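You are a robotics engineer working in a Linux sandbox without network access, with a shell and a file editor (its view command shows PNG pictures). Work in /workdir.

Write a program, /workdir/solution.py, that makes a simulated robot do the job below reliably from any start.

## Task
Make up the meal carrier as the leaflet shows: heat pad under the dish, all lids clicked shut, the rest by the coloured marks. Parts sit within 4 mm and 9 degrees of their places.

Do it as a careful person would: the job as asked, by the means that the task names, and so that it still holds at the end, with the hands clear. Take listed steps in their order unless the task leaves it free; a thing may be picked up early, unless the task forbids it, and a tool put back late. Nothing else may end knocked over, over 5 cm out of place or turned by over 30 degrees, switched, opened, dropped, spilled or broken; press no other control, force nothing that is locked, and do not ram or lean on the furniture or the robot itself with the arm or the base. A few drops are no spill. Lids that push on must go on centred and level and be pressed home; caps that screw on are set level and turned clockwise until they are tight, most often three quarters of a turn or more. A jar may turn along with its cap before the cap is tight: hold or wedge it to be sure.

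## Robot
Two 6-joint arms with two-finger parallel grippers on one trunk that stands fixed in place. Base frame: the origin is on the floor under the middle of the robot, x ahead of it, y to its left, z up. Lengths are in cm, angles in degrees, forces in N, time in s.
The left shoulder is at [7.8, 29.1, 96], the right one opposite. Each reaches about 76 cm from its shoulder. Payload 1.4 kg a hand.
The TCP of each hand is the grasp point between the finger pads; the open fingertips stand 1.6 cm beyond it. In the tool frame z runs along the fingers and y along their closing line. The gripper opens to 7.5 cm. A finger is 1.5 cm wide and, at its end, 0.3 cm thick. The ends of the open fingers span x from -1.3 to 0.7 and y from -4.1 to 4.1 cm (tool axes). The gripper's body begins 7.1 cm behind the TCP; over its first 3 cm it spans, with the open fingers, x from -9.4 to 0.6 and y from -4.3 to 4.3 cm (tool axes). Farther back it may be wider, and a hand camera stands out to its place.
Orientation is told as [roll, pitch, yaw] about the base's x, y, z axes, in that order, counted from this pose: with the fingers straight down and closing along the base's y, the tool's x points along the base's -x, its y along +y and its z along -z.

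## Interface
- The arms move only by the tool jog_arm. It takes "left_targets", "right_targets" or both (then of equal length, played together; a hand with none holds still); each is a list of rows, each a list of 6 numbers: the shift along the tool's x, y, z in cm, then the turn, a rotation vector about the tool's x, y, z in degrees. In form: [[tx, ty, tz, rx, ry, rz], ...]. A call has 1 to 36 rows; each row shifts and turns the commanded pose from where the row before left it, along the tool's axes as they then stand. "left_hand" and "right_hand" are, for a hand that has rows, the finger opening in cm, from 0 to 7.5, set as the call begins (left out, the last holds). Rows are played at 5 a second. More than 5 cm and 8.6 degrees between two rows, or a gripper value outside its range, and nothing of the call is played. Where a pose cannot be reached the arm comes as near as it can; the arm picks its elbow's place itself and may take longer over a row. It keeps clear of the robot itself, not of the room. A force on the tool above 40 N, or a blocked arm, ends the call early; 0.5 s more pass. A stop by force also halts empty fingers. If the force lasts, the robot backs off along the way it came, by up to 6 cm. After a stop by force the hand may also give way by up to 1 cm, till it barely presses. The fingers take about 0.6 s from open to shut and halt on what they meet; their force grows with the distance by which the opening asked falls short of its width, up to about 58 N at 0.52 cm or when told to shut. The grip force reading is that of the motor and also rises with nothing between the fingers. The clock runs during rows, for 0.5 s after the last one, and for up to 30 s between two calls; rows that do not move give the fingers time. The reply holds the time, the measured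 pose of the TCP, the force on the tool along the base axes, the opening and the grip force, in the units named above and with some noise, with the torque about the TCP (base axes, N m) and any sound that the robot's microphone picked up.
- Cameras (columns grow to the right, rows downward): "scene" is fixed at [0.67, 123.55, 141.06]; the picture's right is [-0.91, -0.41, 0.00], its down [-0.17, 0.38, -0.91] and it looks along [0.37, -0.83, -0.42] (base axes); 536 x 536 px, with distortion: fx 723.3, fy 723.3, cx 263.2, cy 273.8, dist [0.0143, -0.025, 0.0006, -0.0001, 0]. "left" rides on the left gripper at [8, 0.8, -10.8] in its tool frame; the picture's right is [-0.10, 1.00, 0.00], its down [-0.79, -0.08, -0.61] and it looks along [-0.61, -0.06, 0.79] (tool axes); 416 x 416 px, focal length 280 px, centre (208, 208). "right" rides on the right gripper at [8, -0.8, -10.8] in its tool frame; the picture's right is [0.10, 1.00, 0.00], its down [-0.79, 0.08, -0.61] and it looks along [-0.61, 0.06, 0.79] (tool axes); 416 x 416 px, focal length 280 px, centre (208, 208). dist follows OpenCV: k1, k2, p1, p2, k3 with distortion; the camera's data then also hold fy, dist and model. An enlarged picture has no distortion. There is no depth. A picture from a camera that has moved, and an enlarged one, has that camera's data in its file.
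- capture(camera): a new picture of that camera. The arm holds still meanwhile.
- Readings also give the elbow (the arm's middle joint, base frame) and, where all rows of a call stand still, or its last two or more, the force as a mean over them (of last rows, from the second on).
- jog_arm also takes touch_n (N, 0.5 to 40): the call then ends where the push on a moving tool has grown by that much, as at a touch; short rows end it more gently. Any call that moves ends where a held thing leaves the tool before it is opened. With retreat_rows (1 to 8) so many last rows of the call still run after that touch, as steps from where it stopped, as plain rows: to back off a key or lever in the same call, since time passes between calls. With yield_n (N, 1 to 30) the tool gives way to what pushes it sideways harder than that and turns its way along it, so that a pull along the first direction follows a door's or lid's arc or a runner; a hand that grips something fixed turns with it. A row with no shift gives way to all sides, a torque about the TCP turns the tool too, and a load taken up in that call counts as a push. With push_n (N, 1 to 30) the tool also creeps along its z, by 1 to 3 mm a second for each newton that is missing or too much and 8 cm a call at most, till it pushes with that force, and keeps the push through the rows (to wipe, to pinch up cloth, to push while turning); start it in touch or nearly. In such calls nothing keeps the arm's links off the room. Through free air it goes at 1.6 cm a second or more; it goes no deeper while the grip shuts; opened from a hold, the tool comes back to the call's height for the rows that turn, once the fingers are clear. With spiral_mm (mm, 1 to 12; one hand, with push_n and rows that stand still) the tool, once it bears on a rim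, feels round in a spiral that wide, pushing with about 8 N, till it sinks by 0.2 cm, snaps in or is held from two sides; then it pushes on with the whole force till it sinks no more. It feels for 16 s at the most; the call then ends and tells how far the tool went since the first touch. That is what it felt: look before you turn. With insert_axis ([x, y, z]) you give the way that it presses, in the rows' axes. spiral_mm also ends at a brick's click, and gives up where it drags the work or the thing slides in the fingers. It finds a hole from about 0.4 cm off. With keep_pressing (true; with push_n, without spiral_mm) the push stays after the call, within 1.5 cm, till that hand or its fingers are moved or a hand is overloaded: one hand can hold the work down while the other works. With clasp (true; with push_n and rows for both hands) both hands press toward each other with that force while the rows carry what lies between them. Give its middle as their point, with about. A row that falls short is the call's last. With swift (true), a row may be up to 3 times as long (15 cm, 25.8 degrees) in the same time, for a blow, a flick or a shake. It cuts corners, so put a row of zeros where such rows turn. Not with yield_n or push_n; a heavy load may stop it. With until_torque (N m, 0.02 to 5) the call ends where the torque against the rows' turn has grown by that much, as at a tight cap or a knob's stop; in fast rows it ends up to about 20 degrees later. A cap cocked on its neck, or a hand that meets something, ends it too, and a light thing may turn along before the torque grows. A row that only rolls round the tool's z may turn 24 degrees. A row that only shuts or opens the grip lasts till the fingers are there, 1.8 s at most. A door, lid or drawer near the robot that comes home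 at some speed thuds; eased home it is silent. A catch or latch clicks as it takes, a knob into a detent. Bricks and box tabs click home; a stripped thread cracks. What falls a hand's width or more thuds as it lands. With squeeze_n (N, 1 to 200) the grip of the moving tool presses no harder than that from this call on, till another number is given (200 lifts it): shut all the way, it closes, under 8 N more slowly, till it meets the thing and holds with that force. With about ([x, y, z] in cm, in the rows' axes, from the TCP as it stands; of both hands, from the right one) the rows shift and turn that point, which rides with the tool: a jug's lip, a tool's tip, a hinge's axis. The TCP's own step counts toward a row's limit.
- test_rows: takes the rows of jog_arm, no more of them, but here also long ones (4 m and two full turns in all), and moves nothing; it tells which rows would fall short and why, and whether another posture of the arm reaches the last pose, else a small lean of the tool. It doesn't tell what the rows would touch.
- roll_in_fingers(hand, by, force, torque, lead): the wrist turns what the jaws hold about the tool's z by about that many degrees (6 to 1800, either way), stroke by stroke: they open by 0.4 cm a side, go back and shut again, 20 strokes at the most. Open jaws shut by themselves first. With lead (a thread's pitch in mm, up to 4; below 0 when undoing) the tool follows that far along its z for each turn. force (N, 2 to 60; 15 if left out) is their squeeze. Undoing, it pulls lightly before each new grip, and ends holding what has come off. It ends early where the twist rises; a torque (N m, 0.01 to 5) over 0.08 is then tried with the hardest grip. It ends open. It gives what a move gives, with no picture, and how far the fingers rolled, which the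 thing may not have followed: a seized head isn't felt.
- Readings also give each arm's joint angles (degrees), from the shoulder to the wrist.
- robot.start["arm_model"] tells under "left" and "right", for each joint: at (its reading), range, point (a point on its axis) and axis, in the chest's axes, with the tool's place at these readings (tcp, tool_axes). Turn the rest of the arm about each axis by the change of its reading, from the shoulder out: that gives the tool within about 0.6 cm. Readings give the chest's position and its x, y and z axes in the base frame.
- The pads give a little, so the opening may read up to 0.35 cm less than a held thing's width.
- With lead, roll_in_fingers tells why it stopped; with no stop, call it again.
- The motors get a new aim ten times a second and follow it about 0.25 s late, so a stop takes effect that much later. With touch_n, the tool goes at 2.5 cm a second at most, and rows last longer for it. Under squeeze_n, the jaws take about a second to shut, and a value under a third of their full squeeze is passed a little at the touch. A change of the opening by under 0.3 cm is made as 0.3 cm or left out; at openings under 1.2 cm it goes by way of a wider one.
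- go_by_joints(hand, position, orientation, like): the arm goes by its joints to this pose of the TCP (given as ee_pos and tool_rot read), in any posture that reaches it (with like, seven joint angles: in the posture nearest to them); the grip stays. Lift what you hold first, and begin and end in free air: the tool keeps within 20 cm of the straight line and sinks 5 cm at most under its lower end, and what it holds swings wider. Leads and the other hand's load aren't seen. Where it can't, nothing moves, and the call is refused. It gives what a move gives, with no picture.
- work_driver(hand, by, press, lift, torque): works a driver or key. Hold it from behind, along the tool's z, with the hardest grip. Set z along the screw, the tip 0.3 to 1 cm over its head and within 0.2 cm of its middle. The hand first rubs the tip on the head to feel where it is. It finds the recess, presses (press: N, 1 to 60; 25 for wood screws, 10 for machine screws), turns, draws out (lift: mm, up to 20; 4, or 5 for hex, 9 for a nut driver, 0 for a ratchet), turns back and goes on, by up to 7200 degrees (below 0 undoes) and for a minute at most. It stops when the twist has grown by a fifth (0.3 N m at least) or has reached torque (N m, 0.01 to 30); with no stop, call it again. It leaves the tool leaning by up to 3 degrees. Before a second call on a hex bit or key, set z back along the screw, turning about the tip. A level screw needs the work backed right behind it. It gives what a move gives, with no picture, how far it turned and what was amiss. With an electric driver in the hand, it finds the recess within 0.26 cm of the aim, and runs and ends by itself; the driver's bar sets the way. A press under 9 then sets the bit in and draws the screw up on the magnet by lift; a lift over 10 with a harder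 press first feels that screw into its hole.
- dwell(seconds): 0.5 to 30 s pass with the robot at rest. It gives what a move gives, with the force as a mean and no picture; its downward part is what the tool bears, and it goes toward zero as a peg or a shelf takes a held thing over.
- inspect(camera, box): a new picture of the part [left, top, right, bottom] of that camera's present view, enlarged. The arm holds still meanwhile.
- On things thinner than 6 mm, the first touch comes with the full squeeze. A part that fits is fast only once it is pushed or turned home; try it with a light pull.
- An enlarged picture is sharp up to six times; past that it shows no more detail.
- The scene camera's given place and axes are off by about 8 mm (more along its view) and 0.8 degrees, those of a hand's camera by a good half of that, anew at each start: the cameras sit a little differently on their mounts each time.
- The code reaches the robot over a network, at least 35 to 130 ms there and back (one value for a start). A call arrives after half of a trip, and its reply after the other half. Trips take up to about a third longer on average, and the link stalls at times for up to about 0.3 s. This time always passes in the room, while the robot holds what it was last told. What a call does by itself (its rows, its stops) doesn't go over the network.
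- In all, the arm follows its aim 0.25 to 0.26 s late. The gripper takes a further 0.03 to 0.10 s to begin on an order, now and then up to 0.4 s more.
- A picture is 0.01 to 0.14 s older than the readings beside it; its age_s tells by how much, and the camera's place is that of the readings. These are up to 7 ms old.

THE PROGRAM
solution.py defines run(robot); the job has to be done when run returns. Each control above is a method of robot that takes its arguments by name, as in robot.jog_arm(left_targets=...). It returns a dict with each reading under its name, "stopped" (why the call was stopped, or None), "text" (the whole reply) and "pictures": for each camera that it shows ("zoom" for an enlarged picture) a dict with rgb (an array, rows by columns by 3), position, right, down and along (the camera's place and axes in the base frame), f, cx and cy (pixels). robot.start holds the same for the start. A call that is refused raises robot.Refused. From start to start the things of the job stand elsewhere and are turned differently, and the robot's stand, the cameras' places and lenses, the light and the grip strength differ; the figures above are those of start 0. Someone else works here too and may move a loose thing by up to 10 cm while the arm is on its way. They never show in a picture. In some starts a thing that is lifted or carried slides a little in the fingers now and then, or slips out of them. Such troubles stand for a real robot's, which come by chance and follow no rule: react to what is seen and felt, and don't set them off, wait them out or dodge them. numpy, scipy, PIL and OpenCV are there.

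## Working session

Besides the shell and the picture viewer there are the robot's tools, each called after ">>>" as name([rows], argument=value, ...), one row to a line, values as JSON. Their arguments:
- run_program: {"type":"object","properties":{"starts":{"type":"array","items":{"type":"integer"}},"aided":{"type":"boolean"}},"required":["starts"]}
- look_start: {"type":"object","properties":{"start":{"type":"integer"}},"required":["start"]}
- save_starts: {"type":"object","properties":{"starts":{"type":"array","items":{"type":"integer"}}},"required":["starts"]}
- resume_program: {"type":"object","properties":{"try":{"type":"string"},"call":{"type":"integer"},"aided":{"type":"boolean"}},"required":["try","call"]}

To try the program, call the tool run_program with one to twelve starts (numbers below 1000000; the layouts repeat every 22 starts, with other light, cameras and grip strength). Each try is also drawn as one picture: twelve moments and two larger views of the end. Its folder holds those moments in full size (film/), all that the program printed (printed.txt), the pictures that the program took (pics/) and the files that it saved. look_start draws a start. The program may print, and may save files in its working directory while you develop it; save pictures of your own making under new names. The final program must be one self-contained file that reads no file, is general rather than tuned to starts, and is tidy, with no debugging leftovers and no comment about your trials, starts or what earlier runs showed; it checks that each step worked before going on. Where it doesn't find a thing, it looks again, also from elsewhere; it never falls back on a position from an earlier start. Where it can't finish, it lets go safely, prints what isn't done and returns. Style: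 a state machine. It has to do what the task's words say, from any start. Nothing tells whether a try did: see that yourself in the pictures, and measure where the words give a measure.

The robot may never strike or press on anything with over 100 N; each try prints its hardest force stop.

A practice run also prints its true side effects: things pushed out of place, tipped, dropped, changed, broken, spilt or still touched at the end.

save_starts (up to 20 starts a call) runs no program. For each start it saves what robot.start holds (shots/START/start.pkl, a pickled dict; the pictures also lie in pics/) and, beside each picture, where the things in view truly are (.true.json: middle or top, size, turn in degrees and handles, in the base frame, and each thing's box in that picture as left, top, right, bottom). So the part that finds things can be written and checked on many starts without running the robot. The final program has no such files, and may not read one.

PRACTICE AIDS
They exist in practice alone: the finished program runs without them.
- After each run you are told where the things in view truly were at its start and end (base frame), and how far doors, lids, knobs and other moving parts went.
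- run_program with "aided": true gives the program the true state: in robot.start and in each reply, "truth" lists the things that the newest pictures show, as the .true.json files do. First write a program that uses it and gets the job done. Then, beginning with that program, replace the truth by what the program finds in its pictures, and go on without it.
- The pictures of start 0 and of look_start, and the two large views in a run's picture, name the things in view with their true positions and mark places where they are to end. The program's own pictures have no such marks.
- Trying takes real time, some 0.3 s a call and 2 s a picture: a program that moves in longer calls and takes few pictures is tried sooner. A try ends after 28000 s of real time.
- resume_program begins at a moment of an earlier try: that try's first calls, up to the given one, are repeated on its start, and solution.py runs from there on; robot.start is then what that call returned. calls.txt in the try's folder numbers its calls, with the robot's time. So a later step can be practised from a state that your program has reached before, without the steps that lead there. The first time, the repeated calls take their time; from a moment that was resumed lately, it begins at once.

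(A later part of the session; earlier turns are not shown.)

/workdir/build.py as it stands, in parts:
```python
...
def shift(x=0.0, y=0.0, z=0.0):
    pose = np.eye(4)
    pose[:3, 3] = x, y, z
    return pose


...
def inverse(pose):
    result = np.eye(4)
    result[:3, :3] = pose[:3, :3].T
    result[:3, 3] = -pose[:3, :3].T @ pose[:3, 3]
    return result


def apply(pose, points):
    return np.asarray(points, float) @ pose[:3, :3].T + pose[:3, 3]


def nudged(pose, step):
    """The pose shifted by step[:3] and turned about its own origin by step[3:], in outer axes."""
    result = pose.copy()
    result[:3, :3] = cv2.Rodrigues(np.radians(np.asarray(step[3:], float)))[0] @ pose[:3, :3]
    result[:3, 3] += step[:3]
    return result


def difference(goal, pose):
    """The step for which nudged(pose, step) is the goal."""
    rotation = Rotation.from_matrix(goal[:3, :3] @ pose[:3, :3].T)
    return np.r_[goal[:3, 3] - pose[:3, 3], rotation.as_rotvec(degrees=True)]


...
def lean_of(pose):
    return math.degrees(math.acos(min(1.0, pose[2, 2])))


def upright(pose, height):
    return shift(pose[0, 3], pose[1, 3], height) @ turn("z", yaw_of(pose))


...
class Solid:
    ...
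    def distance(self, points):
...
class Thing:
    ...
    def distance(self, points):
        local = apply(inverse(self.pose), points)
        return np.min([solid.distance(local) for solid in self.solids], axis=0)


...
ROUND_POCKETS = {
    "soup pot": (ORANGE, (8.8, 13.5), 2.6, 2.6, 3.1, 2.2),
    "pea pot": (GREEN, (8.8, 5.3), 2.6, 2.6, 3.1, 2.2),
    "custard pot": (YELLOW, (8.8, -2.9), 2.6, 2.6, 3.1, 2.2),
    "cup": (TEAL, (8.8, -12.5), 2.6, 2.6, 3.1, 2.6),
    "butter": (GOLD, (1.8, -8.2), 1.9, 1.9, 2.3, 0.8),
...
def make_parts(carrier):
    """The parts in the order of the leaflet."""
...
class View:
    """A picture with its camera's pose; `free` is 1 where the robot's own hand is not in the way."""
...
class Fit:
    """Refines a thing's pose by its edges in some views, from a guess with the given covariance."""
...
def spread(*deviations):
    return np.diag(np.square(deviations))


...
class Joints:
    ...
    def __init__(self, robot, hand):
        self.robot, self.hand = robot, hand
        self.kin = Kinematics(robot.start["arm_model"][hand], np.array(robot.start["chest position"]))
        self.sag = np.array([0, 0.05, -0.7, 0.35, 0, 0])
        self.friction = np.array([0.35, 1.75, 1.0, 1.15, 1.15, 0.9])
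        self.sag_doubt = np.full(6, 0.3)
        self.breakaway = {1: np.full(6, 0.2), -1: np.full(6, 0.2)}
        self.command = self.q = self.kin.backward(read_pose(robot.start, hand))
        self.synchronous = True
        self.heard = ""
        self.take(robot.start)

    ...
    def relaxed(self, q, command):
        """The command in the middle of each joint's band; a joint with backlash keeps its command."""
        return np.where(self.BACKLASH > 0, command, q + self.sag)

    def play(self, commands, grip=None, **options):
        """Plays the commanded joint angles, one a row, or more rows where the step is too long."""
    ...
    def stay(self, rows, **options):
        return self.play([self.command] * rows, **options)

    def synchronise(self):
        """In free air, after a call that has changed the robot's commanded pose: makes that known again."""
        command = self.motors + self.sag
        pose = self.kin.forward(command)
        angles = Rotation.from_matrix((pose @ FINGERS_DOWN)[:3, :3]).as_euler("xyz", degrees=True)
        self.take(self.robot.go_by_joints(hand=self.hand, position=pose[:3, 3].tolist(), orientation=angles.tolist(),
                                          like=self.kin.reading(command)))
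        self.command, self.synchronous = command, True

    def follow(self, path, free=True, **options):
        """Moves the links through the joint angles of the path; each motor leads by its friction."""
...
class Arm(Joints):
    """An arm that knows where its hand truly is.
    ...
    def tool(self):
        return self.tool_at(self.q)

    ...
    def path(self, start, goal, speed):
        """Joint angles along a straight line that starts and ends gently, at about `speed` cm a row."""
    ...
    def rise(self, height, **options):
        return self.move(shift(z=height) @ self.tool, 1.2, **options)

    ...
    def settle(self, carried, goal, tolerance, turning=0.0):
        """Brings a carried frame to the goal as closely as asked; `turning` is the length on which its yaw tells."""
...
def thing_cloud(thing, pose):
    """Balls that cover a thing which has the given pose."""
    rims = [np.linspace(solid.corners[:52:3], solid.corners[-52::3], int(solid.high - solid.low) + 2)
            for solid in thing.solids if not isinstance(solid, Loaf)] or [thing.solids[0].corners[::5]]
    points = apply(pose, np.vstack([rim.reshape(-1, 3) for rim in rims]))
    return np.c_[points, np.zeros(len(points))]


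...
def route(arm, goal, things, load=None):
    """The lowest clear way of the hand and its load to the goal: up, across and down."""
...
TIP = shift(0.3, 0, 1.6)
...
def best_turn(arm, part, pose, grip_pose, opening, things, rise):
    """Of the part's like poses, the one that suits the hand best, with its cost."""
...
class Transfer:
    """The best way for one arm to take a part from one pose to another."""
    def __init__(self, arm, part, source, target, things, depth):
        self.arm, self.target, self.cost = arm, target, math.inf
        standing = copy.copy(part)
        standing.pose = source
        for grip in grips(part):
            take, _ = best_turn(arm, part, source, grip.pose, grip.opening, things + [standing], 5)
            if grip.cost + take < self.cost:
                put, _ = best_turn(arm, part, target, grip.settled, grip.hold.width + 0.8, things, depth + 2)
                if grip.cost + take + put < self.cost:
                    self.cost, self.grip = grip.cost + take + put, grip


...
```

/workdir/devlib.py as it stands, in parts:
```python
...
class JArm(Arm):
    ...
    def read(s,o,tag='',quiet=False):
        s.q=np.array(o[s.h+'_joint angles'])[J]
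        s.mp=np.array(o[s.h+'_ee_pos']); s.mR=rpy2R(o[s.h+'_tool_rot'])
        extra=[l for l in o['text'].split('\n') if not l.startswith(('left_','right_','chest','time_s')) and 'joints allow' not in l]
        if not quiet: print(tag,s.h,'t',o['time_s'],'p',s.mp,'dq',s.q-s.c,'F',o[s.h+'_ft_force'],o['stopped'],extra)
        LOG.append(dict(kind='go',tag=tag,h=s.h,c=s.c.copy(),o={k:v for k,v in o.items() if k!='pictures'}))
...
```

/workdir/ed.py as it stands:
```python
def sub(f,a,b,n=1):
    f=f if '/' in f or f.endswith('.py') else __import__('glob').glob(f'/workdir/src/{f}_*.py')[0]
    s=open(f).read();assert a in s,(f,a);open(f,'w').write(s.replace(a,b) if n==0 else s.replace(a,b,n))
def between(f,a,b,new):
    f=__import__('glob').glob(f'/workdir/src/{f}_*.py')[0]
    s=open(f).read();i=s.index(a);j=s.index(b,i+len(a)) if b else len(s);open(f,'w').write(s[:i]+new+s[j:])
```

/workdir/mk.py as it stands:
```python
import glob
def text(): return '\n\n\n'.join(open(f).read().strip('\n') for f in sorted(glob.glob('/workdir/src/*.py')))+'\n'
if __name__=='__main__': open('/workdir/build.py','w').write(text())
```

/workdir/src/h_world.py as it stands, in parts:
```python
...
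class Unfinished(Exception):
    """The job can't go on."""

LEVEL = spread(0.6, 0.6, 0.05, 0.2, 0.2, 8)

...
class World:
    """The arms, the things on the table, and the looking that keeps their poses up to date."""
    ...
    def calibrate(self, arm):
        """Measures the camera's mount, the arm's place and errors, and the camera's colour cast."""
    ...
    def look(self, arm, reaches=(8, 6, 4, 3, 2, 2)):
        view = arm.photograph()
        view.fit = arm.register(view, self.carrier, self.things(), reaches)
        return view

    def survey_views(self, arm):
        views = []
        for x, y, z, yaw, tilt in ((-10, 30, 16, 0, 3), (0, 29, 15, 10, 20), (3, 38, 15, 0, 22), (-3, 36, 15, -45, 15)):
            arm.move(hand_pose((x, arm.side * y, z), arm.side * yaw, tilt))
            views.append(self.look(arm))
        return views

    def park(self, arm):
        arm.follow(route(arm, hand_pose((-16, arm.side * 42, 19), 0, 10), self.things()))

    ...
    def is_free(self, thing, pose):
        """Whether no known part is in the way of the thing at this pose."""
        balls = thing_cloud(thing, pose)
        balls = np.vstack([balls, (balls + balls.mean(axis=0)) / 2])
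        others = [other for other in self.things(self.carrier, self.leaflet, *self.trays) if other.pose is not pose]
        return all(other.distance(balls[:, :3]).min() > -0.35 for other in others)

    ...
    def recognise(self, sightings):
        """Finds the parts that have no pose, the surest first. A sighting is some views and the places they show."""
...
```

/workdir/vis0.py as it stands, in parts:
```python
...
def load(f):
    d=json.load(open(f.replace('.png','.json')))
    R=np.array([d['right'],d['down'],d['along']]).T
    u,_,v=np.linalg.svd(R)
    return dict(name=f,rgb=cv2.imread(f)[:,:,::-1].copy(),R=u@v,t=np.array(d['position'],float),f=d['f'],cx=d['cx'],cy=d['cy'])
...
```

```bash
cd /workdir; cat > src/i_job.py <<'E'

# ---------------------------------------------------------------- the job

SPARE_SPOTS = [shift(*ROUND_POCKETS[name][1]) for name in ("jam", "butter")]
FINGERTIP = shift(0.6, 0, 1.6)


def loose_about(pose, pivot, *deviations):
    """The covariance of a pose that may shift along the pivot's axes and turn about them."""
    lever = np.kron(np.eye(2), pivot[:3, :3])
    lever[:3, 3:] = np.radians(np.cross(pivot[:3, :3].T, pose[:3, 3] - pivot[:3, 3])).T
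    return lever @ spread(*deviations) @ lever.T


class Job:
    """The state machine. Each state is a method that returns the next one."""

    def __init__(self, robot):
        self.world = World(robot)
        self.arm = self.part = self.transfer = self.held = self.goal = None
        self.misses = 0

    def survey(self):
        world, sightings = self.world, []
        for arm in world.arms:
            world.calibrate(arm)
            sightings.append(world.survey(arm, world.survey_views(arm)))
            world.park(arm)
        world.recognise(sightings)
        lids = [part for part in world.parts if part.name == "snap lid" and part.pose is not None]
        for lid, pose in zip(lids, sorted((lid.pose for lid in lids), key=lambda pose: pose[1, 3])):
            lid.pose = pose
        return self.choose

    def choose(self):
        part = self.part = next((part for part in self.world.parts if not part.done), None)
        if part is None:
            return self.review
        part.tries += 1
        if part.tries > 8:
            raise Unfinished("the %s could not be put in" % part.name)
        if part.pose is None:
            return self.find
        self.transfer = self.world.plan(part)
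        self.use(self.transfer.arm)
        return self.approach

    def use(self, arm):
        if self.arm not in (None, arm):
            self.world.park(self.arm)
        self.arm = arm

    def find(self):
        raise Unfinished("the %s was not found" % self.part.name)

    def grasp_pose(self):
        grip = self.transfer.grip
        return best_turn(self.arm, self.part, self.part.pose, grip.pose, grip.opening, self.world.things(), 5)[1] @ grip.pose

    def approach(self):
        """Looks at the part from just above it."""
        arm, part, grip = self.arm, self.part, self.transfer.grip
        above = shift(z=part.height - grip.hold.height + 1.6) @ self.grasp_pose()
        arm.follow(route(arm, above, self.world.things()), grip=grip.opening)
        fit = Fit(part, part.pose, LEVEL, [self.world.look(arm)], self.world.things(), (10, 7, 5, 3, 2, 2))
        if fit.quality < 0.5:
            part.pose = None
            return self.find
        moved = np.linalg.norm(fit.pose[:3, 3] - part.pose[:3, 3])
        part.pose = fit.pose
        return self.approach if moved > 0.8 else self.grasp

    def grasp(self):
        arm, part, grip = self.arm, self.part, self.transfer.grip
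        goal = self.grasp_pose()
        arm.follow(arm.path(arm.tool, shift(z=part.height - grip.hold.height + 0.8) @ goal, 1.0)
                   + arm.path(shift(z=part.height - grip.hold.height + 0.8) @ goal, goal, 1.0))
        arm.settle(TIP, goal @ TIP, 0.15)
        arm.shut(part.squeeze)
        self.held = inverse(arm.tool) @ goal @ inverse(grip.settled)
        self.held[1, 3] = inverse(grip.settled)[1, 3]
        if not -0.7 < arm.width - grip.hold.width < 0.5:
            return self.let_go
        return self.lift

    def see_held(self, view, doubt=1.0, reaches=(12, 8, 5, 3, 2, 2)):
        """Measures how the part sits in the fingers; says whether it is there."""
        frame = self.arm.tool
        loose = loose_about(frame @ self.held, frame @ TIP, *doubt * np.array([0.4, 0.1, 0.4, 2, 5, 3]))
        fit = Fit(self.part, frame @ self.held, loose, [view], self.world.things(), reaches)
        if fit.quality > 0.45:
            self.held, self.part.pose = inverse(frame) @ fit.pose, fit.pose
        return fit.quality > 0.45

    def lift(self):
        arm, part = self.arm, self.part
        arm.rise(1.5 + (part.stand.height if part.stand else 0))
        part.pose = arm.tool @ self.held
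        return self.carry if self.see_held(self.world.look(arm)) else self.let_go

    def let_go(self):
        self.arm.release(self.transfer.grip.opening)
        self.arm.rise(self.part.height + 1)
        self.part.pose = None
        return self.find

    def carry(self):
        arm, part, transfer = self.arm, self.part, self.transfer
        things = self.world.things(part)
        self.goal = best_turn(arm, part, transfer.target, inverse(self.held), arm.width + 0.8, things, transfer.depth + 2)[1]
        hover = shift(z=transfer.depth + 1.4) @ self.goal @ inverse(self.held)
        reply = arm.follow(route(arm, hover, things, thing_cloud(part, self.held)))
        self.misses = 0
        return self.let_go if reply["stopped"] else self.aim

    def aim(self):
        """Measures the part against its seat, and brings it just above that."""
        arm, part, transfer, world = self.arm, self.part, self.transfer, self.world
        part.pose = arm.tool @ self.held
        view = world.look(arm)
        if not self.see_held(view):
            return self.let_go
        if transfer.depth and part.host is not world.carrier:
            host = Fit(part.host, part.host.pose, spread(0.2, 0.2, 0.03, 0.2, 0.2, 1.5), [view], world.things())
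            if host.quality > 0.5:
                self.goal = host.pose @ inverse(part.host.pose) @ self.goal
                part.host.pose = host.pose
        arm.settle(self.held, shift(z=transfer.depth + 0.4) @ self.goal, 0.05 if transfer.depth else 0.2,
                   part.bound if part.period else 0)
        return self.insert

    def height(self):
        return (self.arm.tool @ self.held)[2, 3] - self.goal[2, 3]

    def insert(self):
        arm, depth = self.arm, self.transfer.depth
        while self.height() > 0.08:
            before = self.height()
            arm.rise(-min(0.9 if before > depth - 1 else 2.5, before + 0.25), free=False)
            if before - self.height() < 0.2:
                break
        if self.height() < (0.65 if self.part.snaps else 0.35):
            return self.release
        self.misses += 1
        if self.misses > 4:
            raise Unfinished("the %s does not go in" % self.part.name)
        arm.rise(depth + 1.2 - self.height())
        return self.aim

    def release(self):
        arm, part = self.arm, self.part
        part.pose = arm.tool @ self.held
        arm.release(self.transfer.grip.hold.width + 0.9)
        arm.rise(part.height - self.transfer.grip.hold.height + 1.6)
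        self.held = None
        return self.check

    def check(self):
        """Looks whether the part has come to rest where it should."""
        part = self.part
        view = self.world.look(self.arm)
        fit = Fit(part, self.goal, spread(0.3, 0.3, 0.2, 3, 3, 4), [view], self.world.things(), (8, 5, 3, 2, 2, 2), part.pose)
        if fit.quality < 0.45:
            part.pose = None
            return self.find
        miss = difference(fit.pose, self.goal)
        part.pose = fit.pose
        if not self.transfer.depth or math.hypot(*miss[:2]) > 0.35 or miss[2] > 0.6:
            return self.choose
        if part.snaps:
            return self.press
        part.pose = Fit(part, upright(fit.pose, self.goal[2, 3]), spread(0.2, 0.2, 0.03, 0.1, 0.1, 2), [view], self.world.things()).pose
        part.done = miss[2] < 0.3 and lean_of(fit.pose) < 6
        return self.choose

    def press(self):
        """Presses a lid home with both fingertips, to either side of its middle."""
        arm, part = self.arm, self.part
        goal = nudged(arm.tool @ FINGERTIP, np.zeros(6))
        goal[:3, 3] = apply(part.pose, (0, 0, part.solids[0].high + 0.3))
        arm.stay(1, grip=3.0)
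        arm.settle(FINGERTIP, goal, 0.12)
        arm.heard = ""
        arm.stay(25, push_n=25, insert_axis=(-arm.tool[2, :3]).tolist())
        arm.rise(3, free=False)
        arm.synchronise()
        part.pose = upright(part.pose, self.goal[2, 3])
        part.done = True
        return self.choose

    def review(self):
        self.use(None)


def run(robot):
    job = Job(robot)
    state = job.survey
    while state:
        state = state()
E
python3 - <<'E'
from ed import *
s=open('src/i_job.py').read().replace('''SPARE_SPOTS = [shift(*ROUND_POCKETS[name][1]) for name in ("jam", "butter")]\n''','');open('src/i_job.py','w').write(s)
sub('h','LEVEL = spread','''SPARE_SPOTS = [shift(*ROUND_POCKETS[name][1]) for name in ("jam", "butter")]\nLEVEL = spread''')
open('src/h_world.py','a').write('''
    def plan(self, part):
        """The next move for a part: into its seat, or to a spare spot from which it can be put there."""
        things, seat = self.things(part), part.host.pose @ part.seat

        def best(source, target, depth):
            return min((Transfer(arm, part, source, target, things, depth) for arm in self.arms), key=lambda way: way.cost)

        transfer = best(part.pose, seat, part.depth)
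        spots = [spot for spot in SPARE_SPOTS if self.is_free(part, spot)]
        if transfer.cost > 3.5 and spots and not part.period and not part.stand:
            first = best(part.pose, spots[0], 0)
            if first.cost + best(spots[0], seat, part.depth).cost + 0.5 < transfer.cost:
                return first
        if transfer.cost == math.inf:
            raise Unfinished("the %s is out of reach" % part.name)
        return transfer
''')
sub('h','''self.things(self.carrier, self.leaflet, *self.trays) if other.pose is not pose]
        return all(other.distance(balls[:, :3]).min() > -0.35 for other in others)''','''self.things(self.carrier, self.leaflet, thing, *self.trays)]
        return all(other.distance(balls[:, :3]).min() > -0.35 for other in others)''')
sub('h','others = [other for other in self.things(self.carrier, self.leaflet, thing, *self.trays)]','others = self.things(self.carrier, self.leaflet, thing, *self.trays)')
sub('g','self.arm, self.target, self.cost = arm, target, math.inf','self.arm, self.target, self.depth, self.cost = arm, target, depth, math.inf')
sub('e','''    def synchronise(self):''','''    def shut(self, squeeze):
        """Closes the fingers on a thing, whose weight will then change the sag."""
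        for _ in range(6):
            before = self.width
            self.stay(1, grip=0, squeeze_n=squeeze)
            if before - self.width < 0.05:
                break
        self.unloaded_sag, self.sag_doubt = self.sag, self.sag_doubt + [0, 0.4, 0.4, 0.3, 0.1, 0.1]

    def release(self, opening):
        self.sag, self.sag_doubt = self.unloaded_sag, self.sag_doubt + 0.1
        self.play([self.relaxed(self.q, self.command)] * 3, grip=opening)

    def synchronise(self):''')
sub('e','self.sag = np.array([0, 0.05','self.sag = self.unloaded_sag = np.array([0, 0.05')
E
python3 mk.py
cat > harness.py <<'E'
import sys,pickle,time,os,traceback,re,json
sys.path.insert(0,'/workdir')
import build
from build import *
np.set_printoptions(precision=2,suppress=True,linewidth=200)
class Proxy:
    def __init__(s,r,n=0): s.r=r;s.n=n;s.start=r.start;s.Refused=r.Refused;s.log=[];s.t=0
    def __getattr__(s,k):
        f=getattr(s.r,k)
        def g(**kw):
            s.n+=1;rep=f(**kw);s.t=rep.get('time_s',s.t)
            for p in rep.get('pictures',{}).values(): p['call']=s.n
            s.log.append((s.n,k,kw,{a:b for a,b in rep.items() if a!='pictures'}))
            if k not in('capture','inspect'):
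                extra=[l for l in rep['text'].split('\n') if not re.match(r'(left_|right_|time_s|chest )',l) and l.strip()]
                if rep.get('stopped') or any(w in rep['text'].lower() for w in('heard','sound','click','thud')): print('   !',s.n,rep.get('stopped'),extra)
            return rep
        return g
FITS=[];P=None
_vi=View.__init__
def vi(s,picture,pose,balance): _vi(s,picture,pose,balance);s.call=picture.get('call');s.balance=balance;s.pic=picture
View.__init__=vi
_fi=Fit.__init__
def fi(s,thing,guess,cov,views,others=(),*a,**k):
    _fi(s,thing,guess,cov,views,others,*a,**k)
    if QUIET[0]: return
    v=views[0] if views else None
    if v is not None and v.call:
        FITS.append(dict(call=v.call,name=thing.name,pose=s.pose,guess=guess,view=v.pose,hits=s.hits,count=s.count,balance=v.balance,free=np.packbits(v.free>.5),others=[(o.name,o.pose) for o in others if o is not thing]))
        if not os.path.exists(f'v{v.call}.pkl'): pickle.dump(dict(v.pic,rgb=cv2.imencode('.png',v.pic['rgb'])[1]),open(f'v{v.call}.pkl','wb'))
    print(f'   fit@{v.call if v else 0} {thing.name} {s.hits}/{s.count} d',difference(s.pose,guess),'' if thing.name=='carrier' else f'at {s.pose[:3,3]} lean {lean_of(s.pose):.1f}')
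Fit.__init__=fi
QUIET=[False]
def quiet(cls,name):
    f=getattr(cls,name)
    def g(*a,**k):
        old=QUIET[0];QUIET[0]=True
        try: return f(*a,**k)
        finally: QUIET[0]=old
    setattr(cls,name,g)
quiet(World,'claim');quiet(World,'calibrate')
_se=Arm.settle
def se(s,carried,goal,tol,*a,**k):
    n=P.n;m0=difference(goal,s.tool@carried);r=_se(s,carried,goal,tol,*a,**k);print(f'   settle {P.n-n} calls',m0[:3],'->',difference(goal,s.tool@carried));return r
Arm.settle=se
_ri=Arm.rise
def ri(s,h,*a,**k):
    t=s.tool;r=_ri(s,h,*a,**k);print(f'   rise {h:.2f} ->',difference(s.tool@TIP,t@TIP)[:3],'F',s.force.round(0),'w',s.width);return r
Arm.rise=ri
def save(job,name):
    for a in job.world.arms: a.robot=None
    rb=getattr(job,'robot',None);job.robot=None
    pickle.dump((job,name),open(f'ck{P.n}.pkl','wb'));job.robot=rb
    for a in job.world.arms: a.robot=P
def go(robot,resume=None,stop=None,prepare=None):
    global P
    t0=time.time()
    if resume:
        job,name=pickle.load(open(f'/workdir/runs/{resume[0]}/ck{resume[1]}.pkl','rb'));P=Proxy(robot,resume[1]);job.robot=P
        for a in job.world.arms: a.robot=P
        fresh=make_parts(job.world.carrier)
        for p,q in zip(job.world.parts,fresh):
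            for k,v in vars(q).items():
                if k not in('pose','done','tries','host','stand') or not hasattr(p,k): setattr(p,k,v)
        state=getattr(job,name)
    else: P=Proxy(robot);job=Job(P);state=job.survey
    if prepare: state=prepare(job,state) or state
    try:
        while state:
            name=state.__name__
            if name!='survey': save(job,name)
            if stop and stop(job,name): break
            if name!='choose': print(f'[{P.n} t={P.t:.0f} r={time.time()-t0:.0f}] {name} {job.part.name if job.part else ""}',flush=True)
            state=state()
            if name=='choose' and state and state.__name__=='approach':
                T=job.transfer;g=T.grip;print(f'== {job.part.name} try {job.part.tries} {T.arm.hand} cost {T.cost:.2f} tilt {180-lean_of(g.pose):.0f} twist {g.twist} depth {T.depth:.1f} sag',T.arm.sag,T.arm.friction)
    except Exception as e:
        if isinstance(e,Unfinished): print('UNFINISHED',e)
        else: traceback.print_exc(file=sys.stdout)
    finally:
        pickle.dump((FITS,P.log),open('log.pkl','wb'));print('END',P.n,P.t,round(time.time()-t0),'not done:',[p.name for p in job.world.parts if not p.done])
E
cat > solution.py <<'E'
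import sys;sys.path.insert(0,'/workdir')
import harness
def run(robot): harness.go(robot,stop=lambda j,n:j.world.parts[3].done)
E
```

```text
(no output)
```

>>> run_program(starts=[1,3])

```text
start 1: the program ran to its end; ended at 404 s after 215 calls; force stops 0; side effects: none; picture: runs/013_start1/film.png
truly, at the start (base frame, cm): meal carrier middle [48.2, 16.0, 77.8], turned -91.0 degrees; heat pad middle [60.3, 43.7, 77.2], turned -91.0 degrees; dinner dish middle [39.6, 44.1, 78.7], turned -91.0 degrees; finger roll middle [58.7, 56.1, 78.4], turned -91.0 degrees; easy grip fork middle [43.3, 58.8, 77.4], turned -1.0 degrees; easy grip spoon middle [43.2, 53.6, 77.4], turned -1.0 degrees; soup pot middle [45.4, -17.0, 78.9], turned -91.0 degrees; pea pot middle [45.3, -25.3, 78.9], turned -91.0 degrees; custard pot middle [45.5, -8.7, 78.9], turned -91.0 degrees; feeding cup middle [53.6, -25.4, 80.4], turned -91.0 degrees; drinking straw middle [61.0, -26.2, 83.1], turned -91.0 degrees; butter portion middle [53.0, -8.1, 77.3], turned -91.0 degrees; jam portion middle [59.8, -8.2, 77.3], turned -91.0 degrees; little salt pot middle [56.9, -12.3, 78.6], turned -91.0 degrees; little pepper pot middle [61.0, -15.4, 78.6], turned -91.0 degrees; diet peg middle [61.1, -20.7, 78.3], turned -91.0 degrees
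truly, at the end (base frame, cm): meal carrier middle [48.3, 16.0, 77.8], turned -91.0 degrees; dinner dish middle [47.5, 26.4, 80.5], turned -91.0 degrees; finger roll middle [58.7, 56.1, 78.4], turned -91.0 degrees; easy grip fork middle [43.3, 58.8, 77.4], turned -1.0 degrees; easy grip spoon middle [43.2, 53.6, 77.4], turned -1.0 degrees; soup pot middle [45.4, -17.0, 78.9], turned -91.0 degrees; pea pot middle [45.3, -25.3, 78.9], turned -91.0 degrees; custard pot middle [45.5, -8.7, 78.9], turned -91.0 degrees; feeding cup middle [57.0, 3.4, 81.0], turned -63.0 degrees; drinking straw middle [61.0, -26.2, 83.1], turned -91.0 degrees; butter portion middle [53.0, -8.1, 77.3], turned -91.0 degrees; jam portion middle [59.8, -8.2, 77.3], turned -91.0 degrees; little salt pot middle [56.9, -12.3, 78.6], turned -91.0 degrees; little pepper pot middle [61.0, -15.4, 78.6], turned -91.0 degrees; diet peg middle [61.1, -20.7, 78.3], turned -91.0 degrees; dish lid middle [47.5, 26.4, 83.6], turned 89.0 degrees
 -0.03]
[176 t=330 r=336] insert dish lid
   rise -0.90 -> [-0.14  0.06 -0.38] F [ 5. -0.  3.] w 1.34
   rise -0.90 -> [ 0.02  0.11 -0.16] F [ 4. -1.  3.] w 1.34
[178 t=333 r=341] release dish lid
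   rise 3.03 -> [-0.3   0.02  2.93] F [-1. -0. -2.] w 2.14
[180 t=337 r=343] check dish lid
   fit@181 carrier 584/642 d [ 0.03  0.06 -0.02  0.05  0.03  0.1 ] 
   fit@181 dish lid 140/172 d [-0.02  0.07  0.29  0.06 -0.59 -0.88] at [-1.   10.39  2.59] lean 0.5
[181 t=337 r=344] press dish lid
   settle 1 calls [ 0.41 -0.34 -3.42] -> [-0.04 -0.05  0.05  0.16  0.09 -0.06]
   ! 184 None ["left joints allow a turn about the tool's z of: [30.0, -210.0]", 'heard: snap']
   rise 3.00 -> [ 0.03 -0.    0.25] F [-2.  1. 11.] w 3.04
== cup try 1 right cost 0.28 tilt 35 twist 0 depth 2.6 sag [ 0.05 -0.22  0.12 -0.31 -0.01  0.06] [0.47 1.53 0.91 1.62 1.06 1.02]
[187 t=356 r=360] approach cup
   fit@189 carrier 0/0 d [0. 0. 0. 0. 0. 0.] 
   fit@189 cup 166/178 d [ 0.4   0.01 -0.17 -0.01  0.13 -1.54] at [  6.23 -41.23  -3.34] lean 0.2
[189 t=360 r=363] grasp cup
   settle 2 calls [-0.15 -0.07 -0.32] -> [-0.11 -0.04  0.16 -0.05 -0.16  0.3 ]
[194 t=369 r=369] lift cup
   rise 1.50 -> [-0.17  0.    1.1 ] F [ 3. -1. -1.] w 4.93
   fit@196 carrier 0/0 d [0. 0. 0. 0. 0. 0.] 
   fit@196 cup 94/125 d [ 0.25  0.03 -0.11 -0.01  0.63  0.  ] at [  6.19 -41.18  -2.36] lean 1.4
[196 t=371 r=372] carry cup
[197 t=377 r=378] aim cup
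   fit@198 carrier 329/343 d [-0.02  0.17 -0.1  -0.05  0.21 -0.16] 
   fit@198 cup 94/132 d [ 0.09  0.07 -0.02  0.12 -0.06 -0.29] at [  8.88 -12.38   2.08] lean 0.8
   settle 10 calls [-0.08 -0.12 -1.68] -> [-0.03 -0.03 -0.18 -0.24  0.39  0.88]
[208 t=392 r=396] insert cup
   rise -0.90 -> [ 0.02  0.03 -0.75] F [-0. -1. -0.] w 4.93
   rise -0.90 -> [ 0.1   0.08 -0.77] F [-6. -3. -2.] w 4.93
   rise -0.90 -> [ 0.04  0.04 -0.82] F [-10.  -7.  -2.] w 4.93
   rise -1.09 -> [ 0.07  0.06 -0.84] F [ 1. -0. -0.] w 4.93
[212 t=400 r=405] release cup
   rise 4.60 -> [-0.05 -0.05  3.77] F [ 0. -0. -1.] w 5.95
[214 t=404 r=408] check cup
   fit@215 carrier 286/313 d [ 0.05  0.04  0.03  0.01  0.02 -0.08] 
   fit@215 cup 140/155 d [0.06 0.03 0.   0.16 0.33 0.12] at [  8.86 -12.47  -2.6 ] lean 0.4
   fit@215 cup 135/155 d [ 0.04 -0.01 -0.    0.02  0.06 -0.06] at [  8.9  -12.48  -2.6 ] lean 0.1
END 215 403.8 409 not done: ['custard pot', 'pea pot', 'soup pot', 'cup lid', 'snap lid', 'snap lid', 'snap lid', 'straw', 'jam', 'butter', 'roll', 'peg', 'pepper', 'salt', 'spoon', 'fork']

start 3: the program ran to its end; ended at 290 s after 164 calls; force stops 0; side effects: mc dish is still touched; picture: runs/013_start3/film.png
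truly, at the start (base frame, cm): meal carrier middle [51.8, 5.4, 77.8], turned -91.0 degrees; heat pad middle [63.8, 33.1, 77.2], turned -91.0 degrees; dinner dish middle [43.1, 33.5, 78.7], turned -91.0 degrees; finger roll middle [62.3, 45.5, 78.4], turned -91.0 degrees; easy grip fork middle [46.8, 48.2, 77.4], turned -1.0 degrees; easy grip spoon middle [46.7, 43.0, 77.4], turned -1.0 degrees; soup pot middle [48.9, -27.6, 78.9], turned -91.0 degrees; pea pot middle [48.8, -35.9, 78.9], turned -91.0 degrees; custard pot middle [49.0, -19.3, 78.9], turned -91.0 degrees; feeding cup middle [57.1, -36.0, 80.4], turned -91.0 degrees; drinking straw middle [64.5, -36.8, 83.1], turned -91.0 degrees; butter portion middle [56.5, -18.7, 77.3], turned -91.0 degrees; jam portion middle [63.3, -18.8, 77.3], turned -91.0 degrees; little salt pot middle [60.4, -23.0, 78.6], turned -91.0 degrees; little pepper pot middle [64.6, -26.0, 78.6], turned -91.0 degrees; diet peg middle [64.6, -31.3, 78.3], turned -91.0 degrees
truly, at the end (base frame, cm): meal carrier middle [51.8, 5.4, 77.8], turned -91.0 degrees; heat pad middle [51.0, 15.7, 77.4], turned 89.0 degrees; dinner dish middle [50.7, 15.7, 81.9], turned -90.0 degrees; finger roll middle [62.3, 45.5, 78.4], turned -91.0 degrees; easy grip fork middle [46.8, 48.2, 77.4], turned -1.0 degrees; easy grip spoon middle [46.7, 43.0, 77.4], turned -1.0 degrees; soup pot middle [48.9, -27.6, 78.9], turned -91.0 degrees; pea pot middle [48.8, -35.9, 78.9], turned -91.0 degrees; custard pot middle [49.0, -19.3, 78.9], turned -91.0 degrees; feeding cup middle [57.1, -36.0, 80.4], turned -91.0 degrees; drinking straw middle [64.5, -36.8, 83.1], turned -91.0 degrees; butter portion middle [56.5, -18.7, 77.3], turned -91.0 degrees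; jam portion middle [63.3, -18.8, 77.3], turned -91.0 degrees; little salt pot middle [60.4, -23.0, 78.6], turned -91.0 degrees; little pepper pot middle [64.6, -26.0, 78.6], turned -91.0 degrees; diet peg middle [64.6, -31.3, 78.3], turned -91.0 degrees
  0.05 -0.05 -0.05  0.  ] 
   fit@115 dish 134/162 d [-0.11  0.04  0.09  0.11  1.68  0.28] at [-1.57 10.63  1.21] lean 2.6
   settle 9 calls [ 0.57 -0.33 -0.81] -> [-0.03  0.02 -0.12  0.32  0.23 -0.  ]
[124 t=232 r=226] insert dish
   rise -0.90 -> [-0.23  0.03 -0.39] F [-4.  1. -0.] w 0.29
   rise -0.90 -> [ 0.17 -0.01 -0.16] F [-3.  1. -0.] w 0.29
   rise 1.23 -> [-0.42  0.08  0.59] F [ 0.  1. -4.] w 0.29
[127 t=237 r=233] aim dish
   fit@128 carrier 33/76 d [-0.2   0.01 -0.09  0.01  0.01 -0.02] 
   fit@128 dish 149/163 d [-0.09 -0.05 -0.09 -0.16  1.3  -0.29] at [-1.59 10.34  0.45] lean 2.1
   settle 7 calls [ 0.59 -0.04 -0.05] -> [ 0.02 -0.03  0.13  0.11 -0.11 -0.02]
[135 t=248 r=247] insert dish
   rise -0.90 -> [-0.06 -0.01 -0.34] F [2. 0. 0.] w 0.29
   rise -0.90 -> [ 0.06 -0.01 -0.06] F [4. 0. 1.] w 0.29
   rise 1.31 -> [-0.28  0.05  1.15] F [ 3. -0. -4.] w 0.29
[138 t=253 r=255] aim dish
   fit@139 carrier 47/73 d [ 0.05  0.02  0.02  0.01 -0.02  0.02] 
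   fit@139 dish 132/161 d [-0.04  0.01 -0.01  0.04  0.7  -0.02] at [-1.37 10.36  1.02] lean 1.0
   settle 5 calls [ 0.37 -0.06 -0.62] -> [ 0.02 -0.01 -0.05 -0.08 -0.58  0.28]
[144 t=260 r=264] insert dish
   rise -0.90 -> [-0.06 -0.01 -0.57] F [ 3. -0. -2.] w 0.29
   rise -0.90 -> [ 0.14 -0.05 -0.16] F [-1.  0. -0.] w 0.29
   rise 1.46 -> [-0.21  0.03  1.4 ] F [-1.  1. -3.] w 0.29
[147 t=266 r=273] aim dish
   fit@148 carrier 49/68 d [-0.02 -0.04 -0.01  0.01 -0.   -0.02] 
   fit@148 dish 128/162 d [-0.16  0.03  0.05  0.04  2.04  0.26] at [-1.25 10.34  1.21] lean 2.1
   settle 4 calls [ 0.25 -0.04 -0.81] -> [-0.03  0.03  0.01  0.43  0.02 -0.15]
[152 t=273 r=281] insert dish
   rise -0.90 -> [-0.14  0.03 -0.42] F [-4.  1. -1.] w 0.29
   rise -0.90 -> [ 0.04 -0.   -0.03] F [2. 1. 1.] w 0.29
   rise 1.26 -> [-0.15  0.02  1.17] F [ 5.  0. -3.] w 0.29
[155 t=278 r=289] aim dish
   fit@156 carrier 48/57 d [ 0.04 -0.02  0.02  0.   -0.    0.01] 
   fit@156 dish 128/163 d [-0.03  0.   -0.02  0.05  0.5  -0.01] at [-1.27 10.34  1.08] lean 0.7
   settle 6 calls [ 0.27 -0.04 -0.68] -> [ 0.02  0.01 -0.01  0.12 -0.55 -0.01]
[162 t=287 r=299] insert dish
   rise -0.90 -> [-0.02 -0.03 -0.52] F [-2.  1. -2.] w 0.29
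   rise -0.90 -> [ 0.07 -0.01 -0.05] F [1. 0. 0.] w 0.29
UNFINISHED the dish does not go in
END 164 290.4 304 not done: ['dish', 'dish lid', 'cup', 'custard pot', 'pea pot', 'soup pot', 'cup lid', 'snap lid', 'snap lid', 'snap lid', 'straw', 'jam', 'butter', 'roll', 'peg', 'pepper', 'salt', 'spoon', 'fork']
```

```bash
cd /workdir; sed -n '12,200p' runs/013_start1/printed.txt | head -105 | cut -c1-170
```

```text
   fit@54 carrier 0/0 d [0. 0. 0. 0. 0. 0.] 
   fit@54 heat pad 103/104 d [ 0.22  1.34  0.16  0.14 -0.01  1.42] at [11.98 29.22 -3.1 ] lean 0.4
[54 t=119 r=108] approach heat pad
   fit@56 carrier 0/0 d [0. 0. 0. 0. 0. 0.] 
   fit@56 heat pad 106/108 d [ 0.14  0.87  0.2   0.07 -0.11  0.73] at [12.12 30.09 -2.9 ] lean 0.4
[56 t=121 r=110] approach heat pad
   fit@58 carrier 0/0 d [0. 0. 0. 0. 0. 0.] 
   fit@58 heat pad 88/88 d [-0.   -0.07  0.    0.05  0.02 -0.08] at [12.12 30.02 -2.9 ] lean 0.5
[58 t=124 r=112] grasp heat pad
   settle 9 calls [-0.28 -0.04 -0.69] -> [ 0.   -0.01 -0.06  0.9   0.32  0.41]
[70 t=144 r=128] lift heat pad
   rise 1.50 -> [-0.61 -0.07  0.08] F [12.  2. -2.] w 4.99
   fit@72 carrier 0/0 d [0. 0. 0. 0. 0. 0.] 
   fit@72 heat pad 79/80 d [ 0.06 -0.04 -0.    0.41 -1.54  0.39] at [11.48 29.9  -2.79] lean 0.5
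[72 t=146 r=131] carry heat pad
[74 t=158 r=143] aim heat pad
   fit@75 carrier 535/689 d [-0.02 -0.07  0.08 -0.11  0.04  0.02] 
   fit@75 heat pad 80/80 d [ 0.    0.08  0.09 -0.35  0.6  -0.01] at [-0.79 10.53  0.96] lean 0.9
   settle 4 calls [-0.21 -0.23 -0.56] -> [ 0.02  0.03 -0.04  0.89 -1.56 -0.06]
[79 t=164 r=150] insert heat pad
   rise -0.90 -> [ 0.56 -0.04 -0.61] F [ 0.  0. -2.] w 4.96
   rise -0.90 -> [ 0.5   0.   -0.69] F [-3.  0. -1.] w 4.96
   rise -0.90 -> [ 0.42 -0.   -0.62] F [-4. -0. -1.] w 4.96
   rise -1.77 -> [-0.11 -0.   -1.05] F [-2.  1.  1.] w 4.96
   rise -0.71 -> [-0.01  0.   -0.01] F [-1.  1.  0.] w 4.96
   rise 3.75 -> [0.48 0.   4.13] F [-3.  0. -2.] w 4.96
[85 t=175 r=165] aim heat pad
   fit@86 carrier 516/661 d [ 0.07  0.   -0.02 -0.07  0.   -0.02] 
   fit@86 heat pad 76/79 d [-0.02 -0.   -0.02  0.92  0.22 -0.25] at [ 0.82 10.16  1.59] lean 1.7
   settle 7 calls [-1.82  0.14 -1.19] -> [-0.01 -0.01  0.03  0.12  0.01 -0.11]
[93 t=186 r=177] insert heat pad
   rise -0.90 -> [ 0.29 -0.   -0.66] F [-1. -0. -1.] w 4.96
   rise -0.90 -> [ 0.15  0.04 -0.82] F [-1. -1. -2.] w 4.96
   rise -2.14 -> [ 0.18  0.   -1.54] F [2. 1. 1.] w 4.96
   rise -0.60 -> [0. 0. 0.] F [ 0. -1.  2.] w 4.96
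   rise 3.85 -> [-0.05  0.02  3.76] F [-0. -1. -2.] w 4.96
[98 t=197 r=188] aim heat pad
   fit@99 carrier 537/695 d [0.02 0.07 0.03 0.02 0.02 0.07] 
   fit@99 heat pad 74/80 d [ 0.03  0.    0.1  -0.2  -0.27  0.21] at [-0.36 10.27  1.2 ] lean 0.8
   settle 2 calls [-0.64  0.03 -0.8 ] -> [-0.05  0.01 -0.04  0.15 -0.01  0.02]
[101 t=200 r=193] insert heat pad
   rise -0.90 -> [ 0.14 -0.03 -0.8 ] F [ 2.  0. -0.] w 4.96
   rise -0.90 -> [-0.03 -0.03 -0.88] F [-1.  0. -1.] w 4.96
   rise -2.01 -> [ 0.02  0.02 -1.72] F [-1.  1. -1.] w 4.96
[104 t=206 r=199] release heat pad
   rise 2.70 -> [ 0.11 -0.04  2.53] F [ 2.  2. -0.] w 5.86
[106 t=210 r=202] check heat pad
   fit@107 carrier 527/701 d [-0.   -0.08 -0.02 -0.01 -0.   -0.08] 
   fit@107 heat pad 82/82 d [ 0.2  -0.01  0.05 -0.2   0.07 -0.03] at [-0.8  10.29 -2.95] lean 0.2
   fit@107 heat pad 82/83 d [ 0.   -0.06  0.03 -0.01  0.   -0.  ] at [-0.8  10.23 -2.97] lean 0.0
== dish try 1 left cost 0.56 tilt 20 twist 0 depth 1.4 sag [ 0.14 -0.21 -0.15  0.   -0.1   0.07] [0.41 2.1  0.92 1.2  1.16 0.86]
[107 t=210 r=203] approach dish
   fit@109 carrier 347/376 d [ 0.06  0.08 -0.18  0.15  0.13  0.1 ] 
   fit@109 dish 167/245 d [ 0.03  0.07 -0.12  0.06  0.45  0.78] at [-8.94 28.15 -3.21] lean 0.7
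[109 t=216 r=208] grasp dish
   settle 3 calls [ 0.17 -0.05  0.06] -> [ 0.11  0.02  0.04  0.22 -0.82  0.06]
[115 t=226 r=217] lift dish
   rise 1.50 -> [-0.97 -0.29  0.7 ] F [-1.  0. -5.] w 0.29
   fit@117 carrier 293/351 d [ 0.   -0.09  0.07  0.07 -0.03 -0.09] 
   fit@117 dish 102/149 d [-0.06 -0.1   0.03 -1.03  0.61 -0.61] at [-10.06  27.71  -2.63] lean 3.3
[117 t=228 r=221] carry dish
[118 t=233 r=227] aim dish
   fit@119 carrier 382/424 d [ 0.06  0.07  0.03  0.15 -0.03 -0.08] 
   fit@119 dish 105/152 d [-0.03  0.07 -0.01  0.84  0.22  0.64] at [-1.3   9.96  0.97] lean 0.9
   settle 3 calls [ 0.3   0.34 -0.57] -> [-0.02  0.03 -0.01  0.25 -0.07  0.1 ]
[122 t=238 r=233] insert dish
   rise -0.90 -> [ 0.09  0.01 -0.85] F [-2. -1. -2.] w 0.29
   rise -0.90 -> [ 0.11  0.01 -0.88] F [-2. -1. -2.] w 0.29
[124 t=241 r=237] release dish
   rise 3.20 -> [-0.01 -0.01  2.95] F [ 4. -2.  0.] w 1.18
[126 t=245 r=240] check dish
   fit@127 carrier 453/485 d [-0.01  0.05 -0.03  0.02 -0.01  0.07] 
   fit@127 dish 173/225 d [ 0.46 -0.12 -0.24  0.13  0.94 -0.17] at [-0.54 10.18 -1.64] lean 0.9
== dish try 2 left cost 0.56 tilt 20 twist 0 depth 1.4 sag [ 0.03 -0.43  0.1  -0.31  0.03  0.17] [0.38 1.94 1.02 1.34 1.26 0.81]
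[127 t=245 r=241] approach dish
   fit@129 carrier 220/240 d [ 0.    0.07 -0.04  0.08  0.01  0.01] 
   fit@129 dish 158/238 d [-0.24  0.02  0.19 -0.22  0.14 -0.29] at [-0.77 10.2  -1.45] lean 1.1
[129 t=248 r=244] grasp dish
   settle 2 calls [-0.16  0.05  0.  ] -> [ 0.15  0.02  0.04 -0.1  -0.3   0.04]
[134 t=256 r=250] lift dish
   rise 1.50 -> [-0.26  0.06  0.72] F [ 2. -3. -4.] w 0.29
   fit@136 carrier 109/164 d [-0.01  0.05  0.03 -0.03 -0.04 -0.03] 
   fit@136 dish 102/155 d [-0.21  0.07  0.08  0.87  0.63  0.27] at [-1.21 10.31 -0.67] lean 2.4
[136 t=258 r=254] carry dish
[137 t=261 r=258] aim dish
   fit@138 carrier 58/77 d [ 0.02 -0.01  0.04  0.    0.01  0.  ] 
   fit@138 dish 119/178 d [ 0.07 -0.   -0.03 -0.02  0.75 -0.12] at [-1.44 10.57  1.04] lean 2.1
   settle 6 calls [ 0.44 -0.27 -0.64] -> [-0.   -0.04  0.03  0.01  0.26  0.01]
[144 t=271 r=270] insert dish
   rise -0.90 -> [-0.12  0.03 -0.78] F [ 0. -1. -4.] w 0.29
   rise -0.90 -> [-0.01  0.01 -0.83] F [ 0.  0. -3.] w 0.29
   rise -0.42 -> [ 0.01  0.02 -0.03] F [ 2. -1.  0.] w 0.29
[147 t=276 r=277] release dish
   rise 3.20 -> [-0.23 -0.02  3.13] F [-3. -1. -2.] w 1.18
[149 t=280 r=280] check dish
   fit@150 carrier 190/230 d [-0.04  0.06 -0.06  0.05  0.04 -0.03] 
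   fit@150 dish 196/246 d [-0.03  0.05 -0.02 -1.16  0.6  -0.42] at [-1.03 10.35 -1.42] lean 1.3
   fit@150 dish 214/244 d [ 0.09 -0.07 -0.04  0.11  0.08  1.04] at [-0.94 10.28 -1.44] lean 0.1
== dish lid try 1 left cost 1.49 tilt 10 twist 0 depth 0.8 sag [-0.03 -0.34 -0.12 -0.16  0.09  0.11] [0.37 1.91 1.04 1.48 1.34 0.8 ]
[150 t=280 r=281] approach dish lid
   fit@152 carrier 0/0 d [0. 0. 0. 0. 0. 0.] 
   fit@152 dish lid 148/178 d [-0.02  0.12 -0.1  -0.04 -0.33 -0.08] at [ 2.25 28.21 -3.22] lean 0.2
[152 t=286 r=285] grasp dish lid
   settle 1 calls [-0.19 -0.11 -0.18] -> [ 0.03  0.07 -0.08  0.4  -0.07  0.29]
[156 t=293 r=291] lift dish lid
```

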